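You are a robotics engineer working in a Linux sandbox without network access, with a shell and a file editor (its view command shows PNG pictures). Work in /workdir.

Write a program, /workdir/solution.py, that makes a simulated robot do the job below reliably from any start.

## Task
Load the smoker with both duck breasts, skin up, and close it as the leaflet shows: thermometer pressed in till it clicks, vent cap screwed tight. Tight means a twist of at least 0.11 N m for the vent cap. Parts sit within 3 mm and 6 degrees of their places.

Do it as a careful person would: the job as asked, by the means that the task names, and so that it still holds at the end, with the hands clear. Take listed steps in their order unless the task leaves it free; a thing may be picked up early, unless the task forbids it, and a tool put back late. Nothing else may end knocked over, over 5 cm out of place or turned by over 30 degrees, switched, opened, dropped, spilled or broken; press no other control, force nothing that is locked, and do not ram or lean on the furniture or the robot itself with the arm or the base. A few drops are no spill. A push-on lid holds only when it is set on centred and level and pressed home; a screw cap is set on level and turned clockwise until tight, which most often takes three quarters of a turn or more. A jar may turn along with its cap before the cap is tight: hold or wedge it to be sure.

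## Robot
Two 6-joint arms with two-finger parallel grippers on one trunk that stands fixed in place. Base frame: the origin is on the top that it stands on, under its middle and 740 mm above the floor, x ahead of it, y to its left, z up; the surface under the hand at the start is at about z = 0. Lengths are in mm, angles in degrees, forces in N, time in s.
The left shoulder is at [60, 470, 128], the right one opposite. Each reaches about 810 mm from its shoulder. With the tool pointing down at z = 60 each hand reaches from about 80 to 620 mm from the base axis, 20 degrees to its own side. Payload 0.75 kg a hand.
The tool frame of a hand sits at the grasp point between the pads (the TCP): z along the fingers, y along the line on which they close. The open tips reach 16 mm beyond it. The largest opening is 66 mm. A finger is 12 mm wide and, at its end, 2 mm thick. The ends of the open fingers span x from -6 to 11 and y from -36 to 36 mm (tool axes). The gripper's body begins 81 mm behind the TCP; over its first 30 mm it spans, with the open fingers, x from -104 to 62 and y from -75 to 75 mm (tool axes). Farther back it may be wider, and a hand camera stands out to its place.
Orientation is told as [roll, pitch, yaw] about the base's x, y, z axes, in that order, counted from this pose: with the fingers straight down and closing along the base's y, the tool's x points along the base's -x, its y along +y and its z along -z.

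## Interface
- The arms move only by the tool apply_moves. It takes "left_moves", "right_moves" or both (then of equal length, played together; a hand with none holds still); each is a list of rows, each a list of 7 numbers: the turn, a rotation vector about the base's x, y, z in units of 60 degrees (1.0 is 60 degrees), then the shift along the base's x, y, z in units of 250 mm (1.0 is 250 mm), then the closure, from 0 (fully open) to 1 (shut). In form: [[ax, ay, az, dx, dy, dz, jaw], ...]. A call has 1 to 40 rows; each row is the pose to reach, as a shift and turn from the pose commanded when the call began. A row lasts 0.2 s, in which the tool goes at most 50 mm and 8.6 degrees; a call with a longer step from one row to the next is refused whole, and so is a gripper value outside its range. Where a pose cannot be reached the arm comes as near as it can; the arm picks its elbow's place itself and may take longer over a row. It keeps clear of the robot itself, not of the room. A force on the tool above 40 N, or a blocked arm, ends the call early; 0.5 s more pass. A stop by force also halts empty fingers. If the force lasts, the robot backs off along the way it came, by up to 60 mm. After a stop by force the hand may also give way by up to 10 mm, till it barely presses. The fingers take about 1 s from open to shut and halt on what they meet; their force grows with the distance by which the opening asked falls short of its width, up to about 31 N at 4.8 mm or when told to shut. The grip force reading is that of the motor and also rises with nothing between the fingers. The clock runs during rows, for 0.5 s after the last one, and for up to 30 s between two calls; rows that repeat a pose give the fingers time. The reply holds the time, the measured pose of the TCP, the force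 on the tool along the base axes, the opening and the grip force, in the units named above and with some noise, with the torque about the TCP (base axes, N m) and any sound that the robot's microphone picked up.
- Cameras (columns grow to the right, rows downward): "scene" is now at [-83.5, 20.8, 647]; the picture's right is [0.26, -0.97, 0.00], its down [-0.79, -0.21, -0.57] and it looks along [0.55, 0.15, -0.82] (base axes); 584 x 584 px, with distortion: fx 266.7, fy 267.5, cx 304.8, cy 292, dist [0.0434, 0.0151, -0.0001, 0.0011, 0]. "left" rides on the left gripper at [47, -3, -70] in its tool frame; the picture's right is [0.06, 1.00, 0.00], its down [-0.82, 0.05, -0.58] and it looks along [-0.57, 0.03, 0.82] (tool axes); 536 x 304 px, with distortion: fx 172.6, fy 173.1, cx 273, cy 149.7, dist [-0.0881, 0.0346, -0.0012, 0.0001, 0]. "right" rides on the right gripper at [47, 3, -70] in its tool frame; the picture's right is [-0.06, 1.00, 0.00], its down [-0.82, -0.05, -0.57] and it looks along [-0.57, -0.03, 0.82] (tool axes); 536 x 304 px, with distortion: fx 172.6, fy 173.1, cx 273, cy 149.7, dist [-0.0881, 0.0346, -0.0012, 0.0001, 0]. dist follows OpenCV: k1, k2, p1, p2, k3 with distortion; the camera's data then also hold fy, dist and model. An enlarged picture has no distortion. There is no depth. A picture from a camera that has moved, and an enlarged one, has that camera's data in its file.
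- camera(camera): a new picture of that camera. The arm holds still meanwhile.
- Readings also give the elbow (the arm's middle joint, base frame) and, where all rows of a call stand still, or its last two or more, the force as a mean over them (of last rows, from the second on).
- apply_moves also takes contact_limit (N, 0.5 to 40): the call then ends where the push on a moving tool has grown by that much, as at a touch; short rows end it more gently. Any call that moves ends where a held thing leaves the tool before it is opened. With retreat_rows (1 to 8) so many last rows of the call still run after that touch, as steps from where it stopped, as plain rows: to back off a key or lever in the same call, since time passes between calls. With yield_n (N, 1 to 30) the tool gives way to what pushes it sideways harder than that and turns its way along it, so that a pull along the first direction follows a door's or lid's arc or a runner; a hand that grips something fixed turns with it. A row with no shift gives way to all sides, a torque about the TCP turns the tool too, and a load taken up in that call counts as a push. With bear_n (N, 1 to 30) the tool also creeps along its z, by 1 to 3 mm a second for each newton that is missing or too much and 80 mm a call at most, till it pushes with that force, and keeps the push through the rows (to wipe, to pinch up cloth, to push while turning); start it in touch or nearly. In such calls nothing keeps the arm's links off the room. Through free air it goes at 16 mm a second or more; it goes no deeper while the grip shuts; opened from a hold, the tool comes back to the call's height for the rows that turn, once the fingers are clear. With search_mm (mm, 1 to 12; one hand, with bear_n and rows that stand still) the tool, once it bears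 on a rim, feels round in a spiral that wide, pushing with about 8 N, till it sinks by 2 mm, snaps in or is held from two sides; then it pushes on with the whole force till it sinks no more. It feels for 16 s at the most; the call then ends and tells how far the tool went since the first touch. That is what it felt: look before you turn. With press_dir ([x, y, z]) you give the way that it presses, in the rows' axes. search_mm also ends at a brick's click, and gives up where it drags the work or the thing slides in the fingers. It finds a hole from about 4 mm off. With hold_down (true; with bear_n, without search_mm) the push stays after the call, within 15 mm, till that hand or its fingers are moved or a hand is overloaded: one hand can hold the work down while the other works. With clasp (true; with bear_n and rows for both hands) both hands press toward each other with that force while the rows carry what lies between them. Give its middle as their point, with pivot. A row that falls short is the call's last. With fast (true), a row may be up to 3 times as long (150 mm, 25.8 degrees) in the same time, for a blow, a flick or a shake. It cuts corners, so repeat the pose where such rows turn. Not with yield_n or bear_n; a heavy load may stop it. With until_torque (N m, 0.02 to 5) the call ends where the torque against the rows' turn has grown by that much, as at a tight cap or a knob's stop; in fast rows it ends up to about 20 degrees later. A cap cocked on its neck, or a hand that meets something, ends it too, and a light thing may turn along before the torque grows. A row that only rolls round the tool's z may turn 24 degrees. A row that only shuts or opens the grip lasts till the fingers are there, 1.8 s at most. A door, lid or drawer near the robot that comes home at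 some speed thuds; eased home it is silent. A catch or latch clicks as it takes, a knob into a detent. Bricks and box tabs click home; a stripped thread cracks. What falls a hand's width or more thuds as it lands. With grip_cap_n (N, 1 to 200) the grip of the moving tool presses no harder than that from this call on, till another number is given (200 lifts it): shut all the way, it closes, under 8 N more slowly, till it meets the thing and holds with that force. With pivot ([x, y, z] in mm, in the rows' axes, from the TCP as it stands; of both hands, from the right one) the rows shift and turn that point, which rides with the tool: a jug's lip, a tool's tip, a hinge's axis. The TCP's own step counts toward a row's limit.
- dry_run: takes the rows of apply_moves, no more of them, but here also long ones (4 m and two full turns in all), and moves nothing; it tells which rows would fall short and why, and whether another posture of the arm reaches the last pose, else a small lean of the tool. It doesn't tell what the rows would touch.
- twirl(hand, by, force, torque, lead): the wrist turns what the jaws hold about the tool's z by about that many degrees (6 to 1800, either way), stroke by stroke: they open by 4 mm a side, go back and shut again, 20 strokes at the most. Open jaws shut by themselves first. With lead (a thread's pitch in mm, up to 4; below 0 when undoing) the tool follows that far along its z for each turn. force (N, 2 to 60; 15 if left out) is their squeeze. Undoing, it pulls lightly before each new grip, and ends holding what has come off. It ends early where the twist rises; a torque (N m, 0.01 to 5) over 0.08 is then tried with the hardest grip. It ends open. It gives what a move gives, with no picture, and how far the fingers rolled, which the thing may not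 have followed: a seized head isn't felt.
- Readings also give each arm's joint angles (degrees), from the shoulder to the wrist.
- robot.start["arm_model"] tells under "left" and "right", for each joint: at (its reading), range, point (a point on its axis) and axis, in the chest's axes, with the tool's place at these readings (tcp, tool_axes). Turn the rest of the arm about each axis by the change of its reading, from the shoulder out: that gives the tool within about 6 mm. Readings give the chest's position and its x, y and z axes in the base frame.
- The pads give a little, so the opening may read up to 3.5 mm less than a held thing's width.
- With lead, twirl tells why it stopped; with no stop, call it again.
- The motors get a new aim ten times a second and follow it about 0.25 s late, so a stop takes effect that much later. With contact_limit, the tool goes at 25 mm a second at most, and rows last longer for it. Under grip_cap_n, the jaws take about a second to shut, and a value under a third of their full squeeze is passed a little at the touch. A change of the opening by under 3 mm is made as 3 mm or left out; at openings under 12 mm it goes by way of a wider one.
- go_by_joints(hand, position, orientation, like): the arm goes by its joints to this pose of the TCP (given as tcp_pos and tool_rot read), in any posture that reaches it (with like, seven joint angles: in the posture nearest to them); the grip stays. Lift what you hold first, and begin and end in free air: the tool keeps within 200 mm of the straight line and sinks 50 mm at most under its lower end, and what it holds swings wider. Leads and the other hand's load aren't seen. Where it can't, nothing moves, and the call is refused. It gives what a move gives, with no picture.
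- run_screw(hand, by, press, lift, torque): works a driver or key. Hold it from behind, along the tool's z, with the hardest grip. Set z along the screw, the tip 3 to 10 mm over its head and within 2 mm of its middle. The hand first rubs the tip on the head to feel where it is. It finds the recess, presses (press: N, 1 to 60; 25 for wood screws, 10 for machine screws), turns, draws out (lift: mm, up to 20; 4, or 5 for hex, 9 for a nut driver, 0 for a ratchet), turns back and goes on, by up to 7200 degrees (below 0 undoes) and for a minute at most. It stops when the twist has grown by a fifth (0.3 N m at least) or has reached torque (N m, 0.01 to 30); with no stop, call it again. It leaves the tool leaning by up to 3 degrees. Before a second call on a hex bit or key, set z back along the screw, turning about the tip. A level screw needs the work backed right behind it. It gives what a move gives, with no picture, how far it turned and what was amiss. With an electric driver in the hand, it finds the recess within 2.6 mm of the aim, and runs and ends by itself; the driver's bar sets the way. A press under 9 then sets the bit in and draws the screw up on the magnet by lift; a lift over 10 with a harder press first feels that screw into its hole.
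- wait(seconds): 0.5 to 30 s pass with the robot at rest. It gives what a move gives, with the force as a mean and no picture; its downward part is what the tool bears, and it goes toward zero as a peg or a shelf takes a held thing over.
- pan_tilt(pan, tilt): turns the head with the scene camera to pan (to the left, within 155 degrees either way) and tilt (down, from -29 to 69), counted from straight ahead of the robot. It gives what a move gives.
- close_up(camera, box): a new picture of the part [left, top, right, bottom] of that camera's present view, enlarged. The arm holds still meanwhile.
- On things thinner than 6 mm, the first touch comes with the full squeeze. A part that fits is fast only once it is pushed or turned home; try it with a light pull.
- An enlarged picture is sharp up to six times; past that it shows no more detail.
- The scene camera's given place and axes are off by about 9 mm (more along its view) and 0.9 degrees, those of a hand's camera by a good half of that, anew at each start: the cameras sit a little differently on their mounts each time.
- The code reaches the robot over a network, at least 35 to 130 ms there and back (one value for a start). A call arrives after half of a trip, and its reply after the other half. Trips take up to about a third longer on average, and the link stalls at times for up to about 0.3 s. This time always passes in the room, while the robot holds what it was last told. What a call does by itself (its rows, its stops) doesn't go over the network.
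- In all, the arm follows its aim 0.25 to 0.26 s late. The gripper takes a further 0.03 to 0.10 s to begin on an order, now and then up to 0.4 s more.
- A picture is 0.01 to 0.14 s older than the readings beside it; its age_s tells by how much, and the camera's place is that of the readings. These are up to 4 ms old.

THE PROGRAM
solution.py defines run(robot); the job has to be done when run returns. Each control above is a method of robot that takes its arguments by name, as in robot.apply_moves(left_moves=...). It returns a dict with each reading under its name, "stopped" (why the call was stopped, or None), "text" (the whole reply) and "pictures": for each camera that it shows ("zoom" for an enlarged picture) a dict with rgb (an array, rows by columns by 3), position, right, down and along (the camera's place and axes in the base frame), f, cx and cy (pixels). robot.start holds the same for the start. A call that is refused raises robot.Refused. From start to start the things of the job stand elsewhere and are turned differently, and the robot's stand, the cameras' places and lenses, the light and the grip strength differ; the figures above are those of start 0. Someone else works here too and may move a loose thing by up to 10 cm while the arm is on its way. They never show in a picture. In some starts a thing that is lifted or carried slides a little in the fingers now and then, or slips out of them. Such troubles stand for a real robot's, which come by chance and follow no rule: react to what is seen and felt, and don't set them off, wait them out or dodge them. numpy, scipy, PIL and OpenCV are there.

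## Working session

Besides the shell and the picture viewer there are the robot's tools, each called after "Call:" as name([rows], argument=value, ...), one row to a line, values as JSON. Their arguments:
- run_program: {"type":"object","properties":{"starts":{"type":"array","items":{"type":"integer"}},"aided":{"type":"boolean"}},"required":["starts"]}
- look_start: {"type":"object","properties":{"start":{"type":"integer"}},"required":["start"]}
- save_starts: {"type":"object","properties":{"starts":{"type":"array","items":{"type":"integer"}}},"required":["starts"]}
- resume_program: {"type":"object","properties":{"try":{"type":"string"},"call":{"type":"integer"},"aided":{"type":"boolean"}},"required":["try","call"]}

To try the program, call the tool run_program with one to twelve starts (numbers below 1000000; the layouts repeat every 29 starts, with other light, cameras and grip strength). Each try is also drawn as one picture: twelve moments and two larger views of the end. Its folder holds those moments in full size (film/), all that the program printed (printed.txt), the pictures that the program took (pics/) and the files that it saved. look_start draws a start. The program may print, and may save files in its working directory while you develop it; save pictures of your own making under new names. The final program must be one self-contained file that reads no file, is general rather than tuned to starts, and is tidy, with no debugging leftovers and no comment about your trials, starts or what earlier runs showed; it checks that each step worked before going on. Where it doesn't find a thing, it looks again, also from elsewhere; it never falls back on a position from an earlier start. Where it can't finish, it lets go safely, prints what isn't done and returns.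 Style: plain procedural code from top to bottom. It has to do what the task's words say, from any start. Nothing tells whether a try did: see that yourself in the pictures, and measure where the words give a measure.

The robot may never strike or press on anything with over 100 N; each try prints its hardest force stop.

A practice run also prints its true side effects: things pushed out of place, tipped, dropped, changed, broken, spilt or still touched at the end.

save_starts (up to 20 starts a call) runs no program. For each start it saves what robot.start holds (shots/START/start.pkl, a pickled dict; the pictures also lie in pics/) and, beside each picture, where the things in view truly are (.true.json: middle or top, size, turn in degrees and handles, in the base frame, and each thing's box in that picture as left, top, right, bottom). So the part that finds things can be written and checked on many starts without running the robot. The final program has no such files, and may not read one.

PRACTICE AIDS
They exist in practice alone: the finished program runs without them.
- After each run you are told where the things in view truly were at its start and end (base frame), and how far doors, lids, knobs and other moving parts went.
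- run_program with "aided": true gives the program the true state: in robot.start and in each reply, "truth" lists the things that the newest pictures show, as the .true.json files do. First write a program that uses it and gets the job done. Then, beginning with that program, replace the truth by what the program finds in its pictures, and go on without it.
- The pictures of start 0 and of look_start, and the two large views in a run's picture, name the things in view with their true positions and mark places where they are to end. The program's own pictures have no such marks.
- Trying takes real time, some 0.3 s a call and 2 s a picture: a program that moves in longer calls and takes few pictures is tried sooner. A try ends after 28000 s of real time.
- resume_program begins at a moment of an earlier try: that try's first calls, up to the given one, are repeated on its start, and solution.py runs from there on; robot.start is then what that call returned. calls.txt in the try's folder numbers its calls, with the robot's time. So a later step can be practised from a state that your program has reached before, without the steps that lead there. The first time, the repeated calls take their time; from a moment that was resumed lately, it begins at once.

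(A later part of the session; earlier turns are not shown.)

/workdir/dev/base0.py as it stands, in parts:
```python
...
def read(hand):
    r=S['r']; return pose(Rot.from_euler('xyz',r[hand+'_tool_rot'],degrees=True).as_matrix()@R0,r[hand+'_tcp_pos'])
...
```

```bash
cd /workdir/dev; sed -n 1,420p prog.py
```

```text
"""Loads the stovetop smoker and closes it in the order that its leaflet shows.

Parts are found by fitting their edges to the pictures. One Kalman filter holds the parts' poses
together with the errors of the arms and cameras, so every picture also calibrates the robot.
Lengths are in mm, angles in degrees, poses are 4 x 4 matrices.
"""
import itertools

import cv2
import numpy as np

HANDS = ('left', 'right')
PARTS = ('pan', 'cup', 'puck', 'tray', 'rack', 'duck1', 'duck2', 'lid', 'thermometer', 'cap')
state = {}
inv, norm = np.linalg.inv, np.linalg.norm


# ---------------------------------------------------------------- poses

def turn(x=0.0, y=0.0, z=0.0):
    T = np.eye(4)
    T[:3, :3] = cv2.Rodrigues(np.radians([x, y, z]))[0]
    return T


def shift(x=0.0, y=0.0, z=0.0):
    T = np.eye(4)
    T[:3, 3] = x, y, z
    return T


def twist(d):
    return shift(*d[:3]) @ turn(*d[3:])


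def untwist(T):
    return np.r_[T[:3, 3], np.degrees(cv2.Rodrigues(T[:3, :3])[0].ravel())]


def apart(A, B):
    """The distance and the angle between two poses."""
    d = untwist(inv(A) @ B)
    return norm(d[:3]), norm(d[3:])


def carry(T, points):
    return points @ T[:3, :3].T + T[:3, 3]


def unit(v):
    return v / (norm(v, axis=-1, keepdims=True) + 1e-9)


def tilt_of(T):
    return np.degrees(np.arccos(np.clip(T[2, 2], -1, 1)))


def yaw_of(T):
    return np.degrees(np.arctan2(T[1, 0] - T[0, 1], T[0, 0] + T[1, 1]))


DOWN = np.diag([-1.0, 1.0, -1.0, 1.0])


# ---------------------------------------------------------------- arms

SHOULDER = {'left': np.array([60.0, 470.0, 128.0]), 'right': np.array([60.0, -470.0, 128.0])}
WAITING = {hand: shift(260, SHOULDER[hand][1], 290) @ DOWN for hand in HANDS}
UPPER_ARM, FOREARM, HAND, ELBOW_BEND = 305.9, 300.0, 199.8, 11.3


def links(hand, q):
    """Poses of the elbow, the wrist and the tool."""
    elbow = shift(*SHOULDER[hand]) @ turn(z=q[0]) @ turn(y=q[1] + ELBOW_BEND) @ shift(z=UPPER_ARM)
    wrist = elbow @ turn(y=q[2] - ELBOW_BEND) @ shift(z=FOREARM) @ turn(z=q[3])
    return elbow, wrist, wrist @ turn(y=q[4]) @ turn(z=q[5]) @ shift(z=HAND)


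def wrist_of(hand, T):
    """The place of the wrist, counted from the shoulder."""
    return T[:3, 3] - HAND * T[:3, 2] - SHOULDER[hand]


def joints(hand, T):
    w = wrist_of(hand, T)
    span = np.clip(norm(w), 50, UPPER_ARM + FOREARM - 0.01)
    base = np.degrees(np.arctan2(w[1], w[0]))
    upper = np.degrees(np.arctan2(np.hypot(w[0], w[1]), w[2])
                       - np.arccos((UPPER_ARM ** 2 + span ** 2 - FOREARM ** 2) / (2 * UPPER_ARM * span)))
    bend = 180 - np.degrees(np.arccos((UPPER_ARM ** 2 + FOREARM ** 2 - span ** 2) / (2 * UPPER_ARM * FOREARM)))
    M = (turn(z=base) @ turn(y=upper + bend)).T @ T
    wrist = np.degrees([np.arctan2(M[1, 2], M[0, 2]), np.arccos(np.clip(M[2, 2], -1, 1)), np.arctan2(M[2, 1], -M[2, 0])])
    return np.r_[base, upper - ELBOW_BEND, bend + ELBOW_BEND, wrist]


def read_pose(reply, hand):
    roll, pitch, yaw = reply[hand + '_tool_rot']
    return shift(*reply[hand + '_tcp_pos']) @ turn(z=yaw) @ turn(y=pitch) @ turn(x=roll) @ DOWN


# ---------------------------------------------------------------- shapes
# A part's frame lies in the middle of its foot. A solid is (round, x, y, a, b, bottom, top, wall).
# An edge sample is a point, its direction and a radius: with a radius it is a rod's outline.

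def block(a, b, bottom, top, wall=0.0, x=0.0, y=0.0):
    return False, x, y, a, b, bottom, top, wall


def drum(r, bottom, top, wall=0.0, x=0.0, b=None):
    return True, x, 0.0, r, b or r, bottom, top, wall


def line(a, b, count, radius=0.0):
    a, b = np.array(a, float), np.array(b, float)
    t = (np.arange(count)[:, None] + 0.5) / count
    return np.c_[a + t * (b - a), np.tile(unit(b - a), (count, 1)), np.full(count, radius)]


def rod(a, b, count, radius):
    return np.vstack([line(a, b, count, radius), line(b, a, count, radius)])


def oval(a, z, count=36, x=0.0, b=None, power=2.0, radius=0.0):
    b = b or a
    t = np.linspace(0, 2 * np.pi, 721)
    curve = np.c_[np.cos(t), np.sin(t)]
    curve = curve / (abs(curve) ** power).sum(1, keepdims=True) ** (1 / power) * [a, b]
    length = np.r_[0, np.cumsum(norm(np.diff(curve, axis=0), axis=1))]
    i = np.searchsorted(length, (np.arange(count) + 0.5) / count * length[-1])
    return np.c_[curve[i] + [x, 0], np.full(count, z), unit(curve[i + 1] - curve[i - 1]), np.zeros(count), np.full(count, radius)]


def frame(a, b, z, radius=0.0, corner=10.0):
    sides = [line((s * (corner - a), -s * b, z), (s * (a - corner), -s * b, z), 18, radius) for s in (1, -1)]
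    ends = [line((s * a, s * (corner - b), z), (s * a, s * (b - corner), z), 14, radius) for s in (1, -1)]
    return np.vstack(sides + ends)


def bead(a, b, top, radius):
    return np.vstack([frame(a - radius, b - radius, top - radius, s * radius) for s in (1, -1)])


def bends(a, b, z, corner, radius):
    arcs = np.vstack([oval(corner, z, 12, radius=s * radius) for s in (1, -1)])
    arcs[:, :2] += np.sign(arcs[:, :2]) * [a - corner, b - corner]
    return arcs


def upright(r, bottom, top, count=4, x=0.0, y=0.0):
    return rod((x, y, bottom), (x, y, top), count, r)


VENT, GROMMET = -88.3, 98.5
ROUND = ('cup', 'puck', 'cap', 'thermometer')
SOLIDS = {
    'pan': [block(119.8, 82.3, 0, 92.8, 2.4), block(118, 80, 0, 4), drum(33, 4, 9, 4.2),
            *[block(8.4, 79, 4, 30.2, x=s * 108.8) for s in (1, -1)],
            *[block(10.8, 33.7, 74.4, 79.5, x=s * 130.8) for s in (1, -1)]],
    'cup': [drum(28, 0, 15.5, 3.2), drum(26, 0, 5)],
    'puck': [drum(23.4, 0, 19)],
    'tray': [block(112.8, 75.1, 0, 11.5, 2.2), block(112, 74, 0, 3), drum(8.8, 3, 20)],
    'rack': [block(5, 22, 46, 56)],
    'duck': [drum(27, 4, 13.5, b=60.3), drum(22, 0, 19, b=53), drum(14, 19, 26, b=40)],
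    'lid': [block(120, 82.5, 7, 10.7), block(116, 78.5, 0, 7), drum(18.3, 21.5, 36), drum(9, 10, 22), drum(10.5, 10, 25, 3.7, VENT),
            drum(10, 10, 16, 7, GROMMET)],
    'cap': [drum(15.8, 0, 16.7)],
    'thermometer': [drum(22, 39, 49.7), drum(9, 33, 39), drum(2.4, 2, 33)],
    'holder': [drum(13, 0, 34)],
}
EDGES = {
    'pan': [bead(120, 82.5, 94, 1.3), bends(118.7, 81.2, 92.7, 6.8, 1.3), frame(120, 82.5, 0), frame(100.4, 79.6, 4),
            oval(28.8, 4), oval(28.8, 8), oval(33, 4), oval(33, 10.5),
            *[line((s * x, -60, 30.2), (s * x, 60, 30.2), 14) for s in (1, -1) for x in (100.2, 116.7)],
            *[rod((s * 140.3, -30, 76.9), (s * 140.3, 30, 76.9), 8, 2.3) for s in (1, -1)],
            *[rod((s * 124, y, 76.9), (s * 139, y, 76.9), 6, 2.3) for s in (1, -1) for y in (32.4, -32.4)]],
    'cup': [oval(28, 15.7), oval(24.5, 14.9), oval(24.5, 5), oval(28, 0), upright(28, 1, 15)],
    'puck': [oval(23.4, 19), oval(23.4, 0), upright(23.4, 1, 18)],
    'tray': [bead(113, 75.3, 12.8, 1.3), frame(109.7, 72, 3.5), frame(112.6, 74.9, 0),
             oval(7.8, 20, 20, radius=1), oval(8.8, 3, 20), upright(8.8, 4, 19)],
    'rack': [bead(101.4, 65.6, 25.3, 2), rod((0, -20, 51.3), (0, 20, 51.3), 12, 5.7),
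             *[rod((x, -55, 23.3), (x, 55, 23.3), 4, 1.3) for x in (np.arange(10) - 4.5) * 18.2],
             *[upright(2, 2, 19, 3, x, y) for x in (-99, 99) for y in (-55, 55)]],
    'duck': [oval(27.3, 13.5, 72, b=60.6, power=2.4), oval(27.3, 5.3, 40, b=60.6, power=2.4)],
    'lid': [frame(120, 82.5, 10.7), frame(120, 82.5, 7), oval(16.5, 35.3, 28, radius=2), oval(18.5, 21.8, 28), upright(18.5, 23, 34),
            oval(10.6, 25, 16, VENT), oval(6.7, 25.3, 16, VENT), oval(10.6, 10.7, 16, VENT),
            oval(10.1, 17, 16, GROMMET), oval(2.7, 16, 10, GROMMET), oval(10, 10.7, 16, GROMMET)],
    'cap': [oval(15.8, 16.7), oval(15.8, 0), upright(15.8, 1, 15)],
    'thermometer': [oval(22, 49.7), oval(22, 39), oval(19.8, 50), upright(22, 40, 49, 3), oval(9, 33, 16), upright(2.45, 6, 31, 10)],
    'holder': [oval(13, 34, 24), oval(13, 0, 24), upright(13, 2, 32, 8)],
}
EDGES = {kind: np.vstack(pieces) for kind, pieces in EDGES.items()}


def kind_of(name):
    return name.rstrip('12')


def middle_of(kind):
    return np.array([0, 0, (EDGES[kind][:, 2].min() + EDGES[kind][:, 2].max()) / 2])


def size_of(kind):
    return norm(EDGES[kind][:, :3] - middle_of(kind), axis=1).max()


def finger_edges(width):
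    pairs = (((7, 0, 16.3), (-1.3, 0, 16), 6), ((7.3, 1.6, 16.3), (12.9, 13.4, -10.9), 14), ((-2.4, 0, 15.9), (-17.2, 4.1, -24.9), 14))
    return np.vstack([line(*[(x, s * (width / 2 + y), z) for x, y, z in (a, b)], count) for s in (1, -1) for a, b, count in pairs])


FINGER = np.array([(8.1, 0, 16.3), (-2.4, 0, 16), (7.3, 1.6, 16.3), (-2.4, 1.6, 16), (12.9, 13.4, -11), (-11, 13.4, -11),
                   (20, 22, -50), (-26, 22, -50), (20, 6, -50), (-26, 6.6, -50), (18, 24, -64), (18, 6, -64)])
CARRIAGE = np.array([(30, 12, -45), (30, 60, -45), (0, 25, -55), (0, 60, -55)])


def fingers(width, shape=FINGER):
    return [(shape + [0, width / 2, 0]) * [1, s, 1] for s in (1, -1)]


GRIPPER = [block(30, 75, -112, -81), block(26, 23, -140, -81, x=-80), block(10, 10, -92, -66, x=53), block(36, 32, -200, -112)]
BALL = unit(np.array([p for p in itertools.product((-1.0, 0.0, 1.0), repeat=3) if any(p)]))


def corners(solid):
    _, x, y, a, b, bottom, top, _ = solid
    return np.array(list(itertools.product((x - a, x + a), (y - b, y + b), (bottom, top))))


def grown(solids, by):
    return [(is_round, x, y, a + by, b + by, bottom - by, top + by, wall and wall + 2 * by)
            for is_round, x, y, a, b, bottom, top, wall in solids]


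def distance(solids, points):
    """How far points are from the solids; below zero inside them."""
    least = np.full(len(points), np.inf)
    for is_round, x, y, a, b, bottom, top, wall in solids:
        flat = abs(points[:, :2] - [x, y])
        side = (norm(flat / [a, b], axis=1) - 1) * min(a, b) if is_round else (flat - [a, b]).max(1)
        side = np.maximum(side, -side - wall) if wall else side
        least = np.minimum(least, np.maximum(side, np.maximum(bottom - points[:, 2], points[:, 2] - top)))
    return least


def passage(is_round, a, b, start, ray):
    """Where rays enter and leave an upright prism of endless height, as fractions of their length."""
    o, d = start[:2] / [a, b], ray[:, :2] / [a, b]
    if is_round:
        square = (d * d).sum(1) + 1e-12
        middle = -(d @ o) / square
        half = np.sqrt(np.maximum(middle ** 2 - (o @ o - 1) / square, 0))
        return middle - half, middle + half
    near, far = (-np.sign(d + 1e-12) - o) / (d + 1e-12), (np.sign(d + 1e-12) - o) / (d + 1e-12)
    return near.max(1), far.min(1)


def hidden(solids, eye, points):
    """Which points the solids hide from the eye."""
    ray = points - eye
    depth = np.zeros(len(points))
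    for is_round, x, y, a, b, bottom, top, wall in solids:
        start = eye - [x, y, 0]
        levels = (np.array([[bottom + 0.3], [top - 0.3]]) - eye[2]) / (ray[:, 2] + 1e-9)
        low, high = np.maximum(levels.min(0), 0), np.minimum(levels.max(0), 1)
        for sign, inset in ((1, 0.3), (-1, wall - 0.3))[:2 if wall else 1]:
            enter, leave = passage(is_round, a - inset, b - inset, start, ray)
            depth += sign * np.maximum(np.minimum(leave, high) - np.maximum(enter, low), 0)
    return depth * norm(ray, axis=1) > 0.6


def outline(edges, eye):
    """The points and directions of edge samples as seen from the eye."""
    points, along, radius = edges[:, :3], edges[:, 3:6], edges[:, 6:]
    back = eye - points
    back = back - along * (back * along).sum(1, keepdims=True)
    lean = np.clip(abs(radius) / norm(back, axis=1, keepdims=True), 0, 1)
    return points + radius * np.sqrt(1 - lean ** 2) * unit(np.cross(along, back)) + abs(radius) * lean * unit(back), along


# ---------------------------------------------------------------- belief
# An arm's errors are its joints' offsets, their play, their sag under its own weight, their sag under
# a load and its base's place.

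PLAY = np.array([0.25, 0.15, 0.2, 0.25, 0.25, 0.15])
PLAY_TRAVEL = np.array([1.5, 8.0, 8.0, 1.5, 2.0, 2.0])
SPREAD = {**{hand: np.r_[0.9, 0.9, 0.9, 2.2, 2.2, 2.2, PLAY, 0.5, 0.5, 0.4, 0.4, 0.0, 1.5, 1.5, 1.0] for hand in HANDS},
          **{hand + ' camera': np.r_[4.5, 4.5, 4.5, 0.4, 0.4, 0.4] for hand in HANDS},
          'scene camera': np.r_[5.0, 5.0, 10.0, 0.7, 0.7, 0.7],
          **{name: np.ones(6) for name in PARTS}}
ENDS = np.cumsum([len(spread) for spread in SPREAD.values()])
SLOT = {name: np.arange(end - len(spread), end) for (name, spread), end in zip(SPREAD.items(), ENDS)}
FIT_NOISE = np.array([0.25, 0.25, 0.3, 0.15, 0.15, 0.1])


def camera_pose(picture):
    T = shift(*picture['position'])
    u, _, v = np.linalg.svd(np.array([picture['right'], picture['down'], picture['along']]).T)
    T[:3, :3] = u @ v
    return T


def begin(robot):
    """Set up the state, in which no part is known yet."""
    start = robot.start
    state.clear()
    state.update(robot=robot, reply=start, lens=start['pictures'], head=camera_pose(start['pictures']['scene']),
                 errors=np.zeros(ENDS[-1]), cover=np.diag(np.concatenate(list(SPREAD.values())) ** 2),
                 poses={}, parent={}, fitted=set(), fallen=set(), fixtures={}, heard=[], failures=[], tried=[], touched=[],
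                 setbacks=0, misses=0, before=None, aim=np.zeros(2), random=np.random.default_rng(0),
                 drive={hand: dict(jaw=0.0, weight=0.0, emptied=False, rub=np.ones(6)) for hand in HANDS},
                 q={hand: joints(hand, read_pose(start, hand)) for hand in HANDS},
                 mount={hand: inv(read_pose(start, hand)) @ camera_pose(start['pictures'][hand]) for hand in HANDS})


def joint_errors(hand, q, errors):
    """By how much the true joint angles differ from the readings q."""
    e = errors[SLOT[hand]]
    elbow, wrist, tool = links(hand, q)
    outward = np.array([np.cos(np.radians(q[0])), np.sin(np.radians(q[0])), 0])
    weight = np.cross(tool[:3, 2], [0, 0, -1])
    wrist_levers = [weight @ wrist[:3, 2], weight @ wrist[:3, 1]]
    reaches = [(a[:3, 3] - b) @ outward / 300 for a, b in ((wrist, SHOULDER[hand]), (tool, SHOULDER[hand]), (tool, elbow[:3, 3]))]
    sag = e[12:16] * [reaches[0] - 1.3, reaches[2] - 1, *wrist_levers] + e[16] * np.r_[reaches[1:], 2 * np.array(wrist_levers)]
    return e[:6] + e[6:12] + np.r_[0, sag, 0]


def where(name, errors=None):
    """The believed true pose of a hand, a camera or a part."""
    errors = state['errors'] if errors is None else errors
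    e = errors[SLOT[name]]
    if name in HANDS:
        q = state['q'][name]
        return shift(*e[17:]) @ links(name, q + joint_errors(name, q, errors))[2]
    if name == 'scene camera':
        return state['head'] @ twist(e)
    if name.endswith('camera'):
        hand = name.split()[0]
        return where(hand, errors) @ state['mount'][hand] @ twist(e)
    own = state['poses'][name] @ twist(e)
    return where(state['parent'][name], errors) @ own if state['parent'][name] else own


def centre(name):
    return carry(where(name), middle_of(kind_of(name)))


def holder(name):
    return state['parent'].get(name) if state['parent'].get(name) in HANDS else None


def load_of(hand):
    return [name for name in state['poses'] if holder(name) == hand]


def lineage(name):
    """A thing and all that carries it."""
    parent = name.split()[0] if name.endswith('camera') else state['parent'].get(name)
    return {name} | (lineage(parent) if parent in SLOT else set())


def forget(slots):
    state['errors'][slots] = state['cover'][slots] = state['cover'][:, slots] = 0


def loosen(name, spread):
    """Trust a part's pose less: along its carrier's axes, and about the fingertips if it is held."""
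    own = state['poses'][name]
    pivot = shift(z=8) if holder(name) else shift(*own[:3, 3])
    root = np.array([untwist(inv(own) @ pivot @ twist(d) @ inv(pivot) @ own) for d in np.diag(spread) / 100]).T * 100
    state['cover'][np.ix_(SLOT[name], SLOT[name])] += root @ root.T


def set_part(name, T, spread, parent=None):
    """Believe anew that a part is at T: in a hand, on another part or loose."""
    if holder(name):
        expect_load(holder(name), 0.0)
    state['poses'][name] = inv(where(parent)) @ T if parent else T
    state['parent'][name] = parent
    forget(SLOT[name])
    loosen(name, spread)


def lose(name):
    """Know no more where a loose part is."""
    state['poses'].pop(name, None)
    state['parent'].pop(name, None)


def expect_load(hand, weight):
    """Believe that an arm sags under this weight (N)."""
    slot = SLOT[hand][16]
    forget(slot)
    state['errors'][slot], state['cover'][slot, slot], state['drive'][hand]['weight'] = 0.04 * weight, (0.024 * weight) ** 2, weight


def note_joints(hand, q):
    """Take in new readings. A joint's play is forgotten as it moves."""
    keep = np.exp(-abs(q - state['q'][hand]) / PLAY_TRAVEL)
    i = SLOT[hand][6:12]
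    state['q'][hand] = q
    state['errors'][i] *= keep
    state['cover'][i] *= keep[:, None]
    state['cover'][:, i] *= keep
    state['cover'][i, i] += (1 - keep ** 2) * PLAY ** 2


def relation(viewer, name):
    """The pose of one thing in the frame of another, and its derivative by the errors."""
    T = inv(where(viewer)) @ where(name)
    slope = np.zeros((6, ENDS[-1]))
    for key in lineage(viewer) ^ lineage(name):
        for i in SLOT[key]:
            errors = state['errors'].copy()
            errors[i] += 0.1
            slope[:, i] = untwist(inv(T) @ inv(where(viewer, errors)) @ where(name, errors)) / 0.1
    return T, slope


def learn(slope, root, change, precision):
    """Take in a fit, which is told in units of its prior's spread (root)."""
```

```bash
cd /workdir/dev; (timeout 500 python t66.py 038 > /tmp/t66.txt 2>&1 &); for L in 3 19 26; do (timeout 550 python mock.py exp12 $L > /tmp/mock_$L.txt 2>&1 &); done; sleep 200; cat /tmp/t66.txt; tail -n 3 /tmp/mock_3.txt /tmp/mock_19.txt /tmp/mock_26.txt; nproc; grep -n "state\['before'\]\|before=" prog.py
```

```text
038_start1010 | rack>tray 1 [0 0] | duck1>rack 1 [0 0] | duck2>rack 1 [0 0]
038_start1011 | rack>tray 1 [0 0] | duck1>rack 1 [0 0] | duck2>rack 1 [0 0]
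038_start1012 | rack>tray 1 [0 0] | duck1>rack 1 [0 0] | duck2>rack 1 [0 0]
038_start1013 | rack>tray 1 [0 0] | duck1>rack 1 [0 0] | duck2>rack 1 [0 0]
038_start1014 | rack>tray 1 [0 0] | duck1>rack 1 [0 0] | duck2>rack 1 [0 0]
038_start438 | rack>tray 1 [0 0] | duck1>rack 1 [0 0] | duck2>rack 1 [0 0]
038_start439 | rack>tray 1 [0 0] | duck1>rack 1 [0 0] | duck2>rack 1 [0 0]
038_start449 | rack>tray 1 [0 0] | duck1>rack 1 [0 0] | duck2>rack 1 [0 0]
038_start453 | rack>tray 1 [0 0] | duck1>rack 1 [0 0] | duck2>rack 1 [0 0]
038_start455 | rack>tray 1 [0 0] | duck1>rack 1 [0 0] | duck2>rack 1 [0 0]
==> /tmp/mock_3.txt <==
The smoker is loaded and closed.
== 3 437s 610c cpu 61 cup:l0 puc:l0 tra:l0 rac:l0 duc:l8 duc:r16 >110,0 duc:l16 lid:l16 >0,0 the:l0 the:l32 >98,0 the:l32 >76,49 the:l16 cap:l0

==> /tmp/mock_19.txt <==
The smoker is loaded and closed.
== 19 347s 480c cpu 45 cup:l0 puc:l0 tra:l0 rac:l0 duc:l8 duc:r16 >110,0 duc:l16 lid:l16 >0,0 the:l0 cap:r24

==> /tmp/mock_26.txt <==
The smoker is loaded and closed.
== 26 390s 514c cpu 50 cup:l0 puc:l0 tra:l0 rac:l0 duc:l8 duc:r16 >110,0 duc:l16 lid:l16 >0,0 the:l0 the:l32 >98,0 cap:r8
2
309:                 setbacks=0, misses=0, before=None, aim=np.zeros(2), random=np.random.default_rng(0),
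1487:    areas = [(point, 150)] + [(place, 40) for place in changed_places(pictures, state['before']) if name in ROUND]
1489:    matches = [hunt(name, pictures, 'scene', [place], radius, former=state['before']) for place, radius in areas]
1549:            former = state['before'] if name in state['fallen'] else None
2054:    state.update(before=survey(), failures=[], tried=[], touched=[], setbacks=0, aim=np.zeros(2))
2087:    for name in (name for name in neighbours if not has_stayed(name, pictures, state['before'])):
```

```bash
cd /workdir/dev; sed -n 1640,2132p prog.py
```

```text
        if not (travel(hand, shift(*middle[:2], height) @ turn(z=bearing - swing) @ shift(x=-30) @ DOWN) and look(hand, 'pan')[0]):
            return False
    return True


# ---------------------------------------------------------------- taking and putting

# Per kind: the heights over its seat of the last pause and of the release.
LOWERING = {'cup': (9, -0.5), 'puck': (14, -0.5), 'tray': (5, 1), 'rack': (5, 1), 'duck': (7, 2),
            'lid': (11, -0.5), 'cap': (12, -0.5), 'thermometer': (36, 20)}
# Per kind: how far it may seem to be off its seat, sideways, upward and by angle.
LIMITS = {'cup': (3.5, 3, 5), 'puck': (4, 5, 7), 'tray': (2.0, 2.8, 4), 'rack': (2.0, 2.8, 4), 'duck': (2.2, 4, 4),
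          'lid': (3, 2.2, 1.3), 'cap': (2.5, 3, 5), 'thermometer': (2.5, 23.5, 10)}
UNGUIDED = ('tray', 'rack', 'duck')


def calibrate_fingers(hand):
    """Find the hand camera's place from the fingers' edges."""
    views = []
    for width in (26, 66):
        edges = finger_edges(set_jaw(hand, width))
        views += [(snap(hand, box), edges) for box in (None, (170, 90, 375, 207))]
    state['mount'][hand] = inv(read_pose(state['reply'], hand)) @ camera_pose(views[-1][0])
    return measure_fingers(hand, views)


def holds(name):
    """Whether the jaws' opening shows that the part is still in them."""
    hand = holder(name)
    if hand is None or state['drive'][hand]['emptied']:
        return False
    width = grip_of(name, state['poses'][name])[0]
    return max(width - 6, 1.2) < state['reply'][hand + '_width'] < width + 3


def close_in(name, hand, grasp):
    """Bring the open fingers round a part under the hand's camera. Fails if the part isn't there any more."""
    make_room(hand)
    if not travel(hand, where(name) @ grasp @ shift(z=-70)):
        return False
    set_jaw(hand, grip_of(name, grasp)[2])
    if not (look(hand, name)[0] or holder(name) and look('scene', name)[0]):
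        return False
    for _ in range(3):
        goal = where(name) @ grasp @ shift(z=-32)
        align(hand, goal, 1.5, 1.5)
        loosen(name, [1, 1, 0.3, 0.3, 0.3, 1])
        if apart(where(hand), goal)[0] > 8 or look(hand, name)[0] is False:
            return False
        miss = apart(where(hand), where(name) @ grasp @ shift(z=-32))[0]
        if miss < 2.5:
            break
    if miss > 5 or not glide(hand, where(name) @ grasp, step=12, free=False):
        return False
    look(hand, name)
    goal = where(name) @ grasp
    if apart(where(hand), goal)[0] > 1.5:
        align(hand, shift(z=where(hand)[2, 3] - goal[2, 3]) @ goal, 1.2, 2.5)
    return apart(where(hand), goal)[0] < 6


def back_off(hand, length):
    glide(hand, within_reach(hand, where(hand) @ shift(z=-length)), step=14)


def take(name, hand, grasp):
    """Grip a part and lift it, or take it over from the other hand."""
    giver, lift, near = holder(name), hover_height(name, where(name)), close_in(name, hand, grasp)
    width, squeeze, opening, _ = grip_of(name, grasp)
    if not near or not max(width - 6, 1.2) < set_jaw(hand, 0, grip_cap_n=squeeze) < width + 3:
        state['failures'].append((hand, where(name) @ grasp))
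        set_jaw(hand, opening, grip_cap_n=200)
        back_off(hand, 50)
        return False
    state['drive'][hand]['emptied'] = False
    state['fallen'].discard(name)
    state.update(tried=[], misses=0)
    set_part(name, where(name), [1.2, 1.2, 1.0, 2, 2.5, 2], hand)
    expect_load(hand, WEIGHTS[kind_of(name)])
    if giver:
        set_jaw(giver, state['reply'][giver + '_width'] + 24, grip_cap_n=200)
        back_off(giver, 60)
        park(giver)
    else:
        rise(hand, lift)
    if holds(name):
        look(hand, name)
    return holds(name)


def nudge(name):
    """Push a part that can't be gripped where it lies away from the pan's wall or the robot, with the shut fingertips."""
    body, middle, cloud, options = carry(where(name), EDGES[kind_of(name)][::3, :3]), centre(name), gripper_cloud(0), []
    stroke, wall = 55 if off_pan(middle) > 0 else 25, pan_wall(shift(*middle))
    for azimuth in range(0, 360, 20):
        push = stroke * turn(z=azimuth)[:3, 0]
        room = clearance(None, np.c_[body, 0 * body[:, 0]], [shift(*share * push + [0, 0, 4]) for share in (0, 0.5, 1)], [name], [wall])
        end = (middle + push)[None]
        merit = min(abs(off_pan(end)), *distance(ROBOT_PARTS, end), end[0, 0] - NEAR_EDGE) / 4
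        merit += 8 * state['bare'][cells_of(body + push)].mean()
        behind = middle + push / stroke * (((body - middle) @ push).min() / stroke - 7)
        for hand, roll, lean, spin in itertools.product(HANDS, (0, -18, 18, -35, 35, -50, 50), (0, 15, 30), range(0, 360, 90)):
            T = shift(*behind) @ turn(z=azimuth) @ turn(roll, lean) @ turn(z=spin) @ DOWN @ shift(-3, 0, -13)
            path = [T @ shift(z=-60), T, shift(*push) @ T, shift(*push) @ T @ shift(z=-60)]
            if room.min() > min(room[0], 1) - 1:
                cost = max(strain(hand, pose) for pose in path) + (tilt_of(T @ DOWN) / 20) ** 2 + blame(hand, T) - merit
                options.append((cost, hand, path, push))
    for cost, hand, path, push in sorted(options, key=lambda option: option[0]):
        if cost < np.inf and clearance(hand, cloud, path, [name], [wall]).min() > 0:
            state['failures'].append((hand, path[1]))
            make_room(hand)
            if travel(hand, path[0]) and look(hand, name)[0] is not False:
                set_jaw(hand, 0)
                if glide(hand, path[1], step=12) and glide(hand, path[2], step=6, free=False):
                    set_part(name, shift(*push) @ where(name), FALLEN_SLACK)
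                state['fallen'].add(name)
                state['touched'].append(centre(name)[:2])
                back_off(hand, 60)
            return


def offset(name, target):
    """How far a part is from its target: sideways, upward and by angle."""
    T = inv(target) @ where(name)
    return norm(T[:2, 3]), T[2, 3], tilt_of(T) if kind_of(name) in ROUND else apart(target, where(name))[1]


def misfit(name):
    """The offset of a part from its nearest seat, or the larger one from its place on the part beneath."""
    offsets = []
    for share in (0, 1):
        targets = [where(SEATS[kind_of(name)][0]) @ seat for seat in seats(name, share)]
        offsets.append(offset(name, min(targets, key=lambda target: sum(apart(target, where(name))))))
    return np.max(offsets, 0)


def rise(hand, height):
    glide(hand, within_reach(hand, shift(z=height) @ where(hand)), step=14)


def let_go(name, carrier=None):
    hand, opening = holder(name), grip_of(name, state['poses'][name])[3]
    set_part(name, where(name), [2, 2, 2, 2, 2, 1.5], carrier)
    set_jaw(hand, opening, grip_cap_n=200)
    rise(hand, max(hover_height(name, where(name)), 40))


def set_down(name, T):
    """Lay a held part on the table."""
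    hand = holder(name)
    for lift in (35, 10, LOWERING[kind_of(name)][1] if kind_of(name) in UNGUIDED else 0):
        goal = shift(z=lift) @ T @ inv(state['poses'][name])
        if not ((travel(hand, goal) if lift > 20 else glide(hand, goal, step=8, free=lift > 5)) and holds(name)):
            return False
        if lift > 5:
            loosen(name, [0.6, 0.1, 0.6, 0.2, 1.2, 0.4])
            look(hand, name)
            look('scene', name)
    let_go(name)
    set_part(name, shift(*where(name)[:2, 3], T[2, 3]) @ shift(*-T[:3, 3]) @ T, slack(kind_of(name)))
    return True


def hand_over(name, T):
    """Offer a held part at a pose in the air, and take it there with the other hand."""
    giver = holder(name)
    make_room(giver)
    if not (travel(giver, T @ inv(state['poses'][name])) and holds(name)):
        return False
    look(giver, name)
    look('scene', name)
    leg = plan(name, taker=HANDS[giver == 'left'])
    return leg is not None and take(name, *leg[:2])


def watch(name, carrier):
    """Look at a held part and at its carrier. Tells whether both are about where they were expected."""
    loosen(name, [0.6, 0.1, 0.6, 0.2, 1.2, 0.4])
    answers = list(zip(look(holder(name), name, carrier), look('scene', name, carrier)))
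    return all(any(pair) for pair in answers)


def steer(name, carrier, seat, lift, near):
    """Bring a held part to this height over its seat, which is given in the carrier's frame."""
    hand = holder(name)
    for _ in range(5):
        goal = shift(z=lift) @ where(carrier) @ seat @ inv(state['poses'][name])
        align(hand, goal, near * 0.7, 1.5 if kind_of(name) in ROUND else 0.8, state['poses'][name][:3, 3])
        if not (holds(name) and watch(name, carrier)):
            return False
        side, up, angle = offset(name, where(carrier) @ seat)
        if side < near and abs(up - lift) < 2 * near and angle < 2:
            break
    return side < 2 * near


def put(name, seat):
    """Lower a held part on to its seat."""
    hand, carrier, (pause, release) = holder(name), SEATS[kind_of(name)][0], LOWERING[kind_of(name)]

    def goal(lift):
        return shift(z=lift) @ where(carrier) @ seat @ inv(state['poses'][name])

    seat = shift(*state['aim']) @ seat
    hover = hover_height(name, where(carrier) @ seat)
    make_room(hand)
    if not (travel(hand, goal(hover)) and holds(name) and watch(name, carrier) and steer(name, carrier, seat, hover, 1.6)):
        return False
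    for _ in range(4):
        if not (glide(hand, goal(pause), step=12) and steer(name, carrier, seat, pause, 0.9)):
            return False
        if kind_of(name) in UNGUIDED:
            return steer(name, carrier, seat, release, 0.9)
        for sway in (0, 1.5, 2.5):
            bottom = goal(release - sway)
            round_about = [shift(sway * np.cos(a), sway * np.sin(a)) @ bottom for a in np.arange(14) * np.pi / 6 if sway]
            move(hand, straight(where(hand), bottom) + round_about + [bottom] * bool(sway), step=6, free=False)
            if not (holds(name) and watch(name, carrier)):
                return False
            side, up, _ = offset(name, where(carrier) @ seat)
            if (np.array([side, up]) < LIMITS[name][:2]).all():
                return True
            if side > 3.5:
                break
    return False


def in_place(name, excess=0.0, places=()):
    """Look at a part from the head, and tell whether it is within its limits; None if it is out of sight.

    A part that rests level is taken to be at the mean of its believed place, the one seen now and these other places.
    """
    kind = kind_of(name)
    carrier, _, z = SEATS[kind]
    seen = look('scene', carrier, name)[1]
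    if kind in UNGUIDED and abs(misfit(name)[1]) < 4.5 and tilt_of(where(name)) < 6:
        assume_level(name, carrier, z)
        loosen(name, [1.5, 1.5, 0, 0, 0, 1])
        look('scene', carrier, name)
        T = inv(where(carrier)) @ where(name)
        place = np.mean([T[:2, 3], *level_places('scene', name), *places], 0)
        set_part(name, where(carrier) @ shift(*place, z) @ turn(z=yaw_of(T)), [0.7, 0.7, 0.4, 0.25, 0.25, 0.5], carrier)
    within = (misfit(name) - [excess, 0, 0] < LIMITS[kind]).all() and misfit(name)[1] > -6
    return seen if within else False


def seated(name, hand):
    """Look at a part that was put in, first with this hand's camera, and tell whether it sits in its place."""
    set_jaw(hand, 66)
    near = look(hand, SEATS[kind_of(name)][0], name)[1]
    places = level_places(hand, name) if near and kind_of(name) in UNGUIDED else []
    park(hand)
    far = in_place(name, places=places)
    return bool(far or near and (misfit(name) < LIMITS[kind_of(name)]).all())


# ---------------------------------------------------------------- pressing and screwing

def press_thermometer():
    """Push the dial straight down with the shut fingertips till it clicks."""
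    name, options = 'thermometer', []

    def pose(way, tip):
        return shift(*carry(where(name), np.array([0, 0, 49.7]))) @ way @ shift(*-tip)

    for hand, azimuth, lean in itertools.product(HANDS, range(0, 360, 15), [*range(-46, -5, 4), *range(6, 47, 4)]):
        way = turn(z=azimuth) @ turn(y=lean) @ DOWN
        tip = min(FINGER[:2], key=lambda corner: carry(way, corner)[2])
        T = pose(way, tip)
        cost = max(strain(hand, shift(z=z) @ T) for z in (-15, 40)) + (lean / 12) ** 2 + (joints(hand, T)[3] / 8) ** 2
        options.append((cost, hand, way, tip))
    cost, hand, way, tip = min(options, key=lambda option: option[0])
    if cost == np.inf:
        return False
    make_room(hand)
    travel(hand, shift(z=40) @ pose(way, tip))
    set_jaw(hand, 66)
    if not look(hand, 'lid', name)[1]:
        return False
    set_jaw(hand, 0, grip_cap_n=200)
    align(hand, shift(z=5) @ pose(way, tip), 1.0, 2.0, tip)
    glide(hand, shift(z=-2) @ pose(way, tip), step=5, free=False)
    state['heard'].clear()
    touch = carry(where(hand), tip)
    outward = unit((touch - SHOULDER[hand]) * [1, 1, 0])
    for force, sway in itertools.product(range(9, 46, 3), (0, 0.12, -0.12)):
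        q = state['q'][hand]
        pushed = send(hand, [q + lag(hand, q, np.zeros(6)) + give(hand, q, force * (sway * outward - [0, 0, 1]), tip)], step=8)
        if not pushed or state['heard'] or norm((carry(where(hand), tip) - touch)[:2]) > 8:
            break
    if state['heard'] and pushed:
        q = state['q'][hand]
        send(hand, [q + lag(hand, q, np.zeros(6)) + give(hand, q, [0, 0, -force], tip)], step=8)
    sunk = touch[2] - carry(where(hand), tip)[2]
    rise(hand, 45)
    set_jaw(hand, 66)
    clicked = bool({'click', 'snap'} & set(state['heard']))
    set_part(name, where('lid') @ seats(name)[0] if clicked else where(name) @ shift(z=-sunk / 2), [1, 1, 4, 2, 2, 1], 'lid')
    seen = look(hand, 'lid', name)[1]
    return clicked and seen is not False and misfit(name)[1] < 4


def twist_felt(hand):
    """The torque against a clockwise turn of the tool, in N m."""
    return -np.array(state['reply'][hand + '_moment']) @ where(hand)[:3, 2]


def screw_stroke(hand):
    """Turn the held cap clockwise as far as the wrist goes. Tells whether it came tight; None if it went wrong."""
    drive, firm = state['drive'][hand], 0
    while state['q'][hand][5] < 148:
        turned = send(hand, [drive['command'] + [0, 0, 0, 0, 0, 3 if firm else 8]])
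        if not turned or state['reply'][hand + '_width'] < GRIPS['cap'][1] - 5:
            return None
        firm = firm + 1 if twist_felt(hand) > 0.15 else 0
        if firm >= 2 and twist_felt(hand) > 0.3 or firm >= 7:
            return True
    return False


def tighten_cap():
    """Turn the cap clockwise, stroke by stroke, till it is tight."""
    name = 'cap'
    set_part(name, shift(*where(name)[:3, 3]), [1, 1, 1, 0.5, 0.5, 0], 'lid')
    options = [(strain(hand, where(name) @ way, reserve=0) + abs(joints(hand, where(name) @ way)[5] + 145) / 10, hand, way)
               for hand in HANDS for way in (grasp_pose(name, azimuth, 0) for azimuth in range(0, 360, 5))]
    cost, hand, way = min(options, key=lambda option: option[0])
    if cost == np.inf:
        return False
    tight = False if close_in(name, hand, way) else None
    for _ in range(10):
        if tight is not False:
            break
        set_jaw(hand, 0, grip_cap_n=200)
        tight = screw_stroke(hand)
        set_jaw(hand, 50, grip_cap_n=200)
        if tight is False:
            send(hand, [state['drive'][hand]['command'] + [0, 0, 0, 0, 0, -145 - state['q'][hand][5]]])
            loosen(name, [0.5, 0.5, 1, 0.3, 0.3, 0])
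            if not (look(hand, name)[0] and align(hand, where(name) @ way, 1.2, 2.0)):
                tight = None
    rise(hand, 45)
    set_jaw(hand, 66)
    loosen(name, [1, 1, 1.5, 1, 1, 0])
    seen = look(hand, 'lid', name)[1]
    side, up, angle = misfit(name)
    return bool(tight) and seen is not False and side < 3 and up < 0 and angle < 5


# ---------------------------------------------------------------- the job

FINISH = {'thermometer': press_thermometer, 'cap': tighten_cap}
NEIGHBOURS = {'rack': ('tray',), 'duck1': ('rack',), 'duck2': ('rack', 'duck1')}
RESTING_ON = {'tray': ('rack',), 'rack': ('duck2', 'duck1')}


def advance(name, aside=False):
    """Bring a part one leg nearer to its seat, or lay it aside. Tells whether that went as planned.

    After three misses with one grip the part is laid aside too, to be looked at and gripped anew.
    """
    carrier, _, z = SEATS[kind_of(name)]
    if not holder(name):
        if not locate(name):
            return False
        leg = plan(name, aside)
        if leg is None and state['setbacks'] > 1:
            nudge(name)
        if not (leg and take(name, *leg[:2])):
            return False
    leg = plan(name, aside or state['misses'] >= 3) or plan(name, True)
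    if leg is None:
        return False
    hand, grasp, goal, T = leg
    if not {'seat': put, 'table': set_down, 'hand': hand_over}[goal](name, T):
        if holds(name):
            state['misses'] += 1
            state['failures'].append((hand, (where(carrier) @ T if goal == 'seat' else T) @ grasp))
        return False
    if goal != 'seat':
        return True
    let_go(name, carrier)
    own, loose = state['poses'][name], name == 'thermometer'
    set_part(name, where(carrier) @ shift(*own[:2, 3], z + 14 * loose) @ turn(z=yaw_of(own)), [2, 2, 2 + 2 * loose, 2, 2, 1.5], carrier)
    if seated(name, hand):
        state['fitted'].add(name)
    elif kind_of(name) in UNGUIDED and misfit(name)[0] < 6:
        state['aim'] = np.clip(state['aim'] - 0.4 * (state['poses'][name] - T)[:2, 3], -2.5, 2.5)
    return name in state['fitted']


def recover(name):
    """After a leg that failed: get clear, and see where everything is now. Tells whether the pan was found."""
    hand = holder(name)
    state['setbacks'] += 1
    if holds(name):
        rise(hand, hover_height(name, where(name)))
    if holds(name) and travel(hand, shift(260, 0.88 * SHOULDER[hand][1], 200) @ shift(*-where(hand)[:3, 3]) @ where(hand)):
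        anchor(hand, links(hand, state['q'][hand])[2])
        loosen(name, [3, 0.3, 3, 1, 6, 2])
        look(hand, name)
    if hand and not holds(name):
        let_go(name)
        state['fallen'].add(name)
        state['touched'].append(centre(name)[:2])
        T = where(name)
        set_part(name, shift(*T[:2, 3], level_at(name, T[:3, 3])) @ turn(z=yaw_of(T)), FALLEN_SLACK)
    return take_stock(name) or take_stock(name)


def install(name):
    """Get a part into its seat and, if it is the thermometer or the cap, make it fast there."""
    for hand in HANDS:
        park(hand)
    state.update(before=survey(), failures=[], tried=[], touched=[], setbacks=0, aim=np.zeros(2))
    for _ in range(20):
        if name not in state['fitted']:
            if advance(name):
                continue
        elif name not in FINISH or FINISH[name]():
            return True
        elif take_stock() and in_place(name, 2) is not False:
            continue
        state['fitted'].discard(name)
        if not recover(name):
            return False
        excess = min(0.2 * state['setbacks'] - 0.2, 0.6)
        if name in state['poses'] and not holder(name) and misfit(name)[0] < 8 and in_place(name, excess):
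            set_part(name, where(name), [1, 1, 1, 1, 1, 1], SEATS[kind_of(name)][0])
            state['fitted'].add(name)
    return False


def lay_aside(name):
    """Put a part on a free place of the table."""
    state['fitted'].discard(name)
    for _ in range(4):
        if advance(name, aside=True):
            return True
        recover(name)
    return False


def mend_contents(last):
    """If the last part shifted one next to it, take that one back, and take out what lies on it. Gives the parts to put in again."""
    neighbours = [name for name in NEIGHBOURS.get(last, ()) if name in state['fitted']]
    pictures = survey() if neighbours else []
    for name in (name for name in neighbours if not has_stayed(name, pictures, state['before'])):
        loosen(name, [1.5, 1.5, 0, 0, 0, 1])
        if in_place(name, 0.7) is False:
            removed = [other for other in RESTING_ON.get(name, ()) if other in state['fitted'] and lay_aside(other)]
            state['fitted'].discard(name)
            return [name, *reversed(removed)]
    return []


def prepare():
    """Get to know the cameras, the arms and the table."""
    for hand in HANDS:
        note_command(hand, state['q'][hand])
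        anchor(hand, WAITING[hand])
    if not (all(calibrate_fingers(hand) or calibrate_fingers(hand) for hand in HANDS) and (take_stock() or take_stock())):
        return False
    for hand in HANDS:
        make_room(hand)
        if not (calibrate_arm(hand) or take_stock() and calibrate_arm(hand)):
            return False
    return True


def clear_hands():
    """Lay down whatever is still held, and take both hands away."""
    for hand in HANDS:
        for name in load_of(hand):
            if not lay_aside(name) and holder(name):
                lowest = carry(where(name), EDGES[kind_of(name)][:, :3])[:, 2].min()
                glide(hand, shift(z=BOARD - lowest) @ where(hand), step=8, free=False, contact_limit=15)
                let_go(name)
        park(hand)


def run(robot):
    begin(robot)
    todo = list(PARTS[1:])
    try:
        for _ in range(20 if prepare() else 0):
            if not (todo and install(todo[0])):
                break
            todo = mend_contents(todo[0]) + todo[1:]
    except (robot.Refused, np.linalg.LinAlgError) as error:
        print('The work was broken off:', error)
    clear_hands()
    print('Not done: ' + ', '.join(todo) if todo else 'The smoker is loaded and closed.')
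```

```bash
cd /workdir/dev; cp prog.py ../solution.py; cp prog.py sol_044.py; cp -r src src_v12; python -m pyflakes ../solution.py 2>&1 | head; python -c "import ast;ast.parse(open('../solution.py').read())"; ls ../runs | sed 's/.*start//' | sort -n | uniq | tr '\n' ' '
```

```text
python3.13: No module named pyflakes
0 1 16 18 21 24 29 31 33 34 35 36 39 41 43 44 45 46 53 54 55 70 74 82 88 99 100 103 111 128 140 145 147 152 155 159 162 164 165 166 170 171 172 175 176 181 184 186 187 203 206 207 208 209 211 212 214 217 218 219 220 221 222 223 224 225 226 227 228 229 230 231 232 290 291 292 293 294 295 296 297 298 299 300 301 319 321 322 324 325 328 329 334 336 339 344 347 348 349 350 352 356 359 360 368 378 380 381 384 385 389 391 395 397 398 400 403 406 408 411 412 415 416 417 419 421 422 423 425 436 438 439 442 443 447 449 453 455 456 457 458 459 460 461 462 463 466 469 470 474 479 483 485 1010 1011 1012 1013 1014 1162 1164 1165 1166 1167 1169 1170 1172 1175 1177 1179 1186 
```

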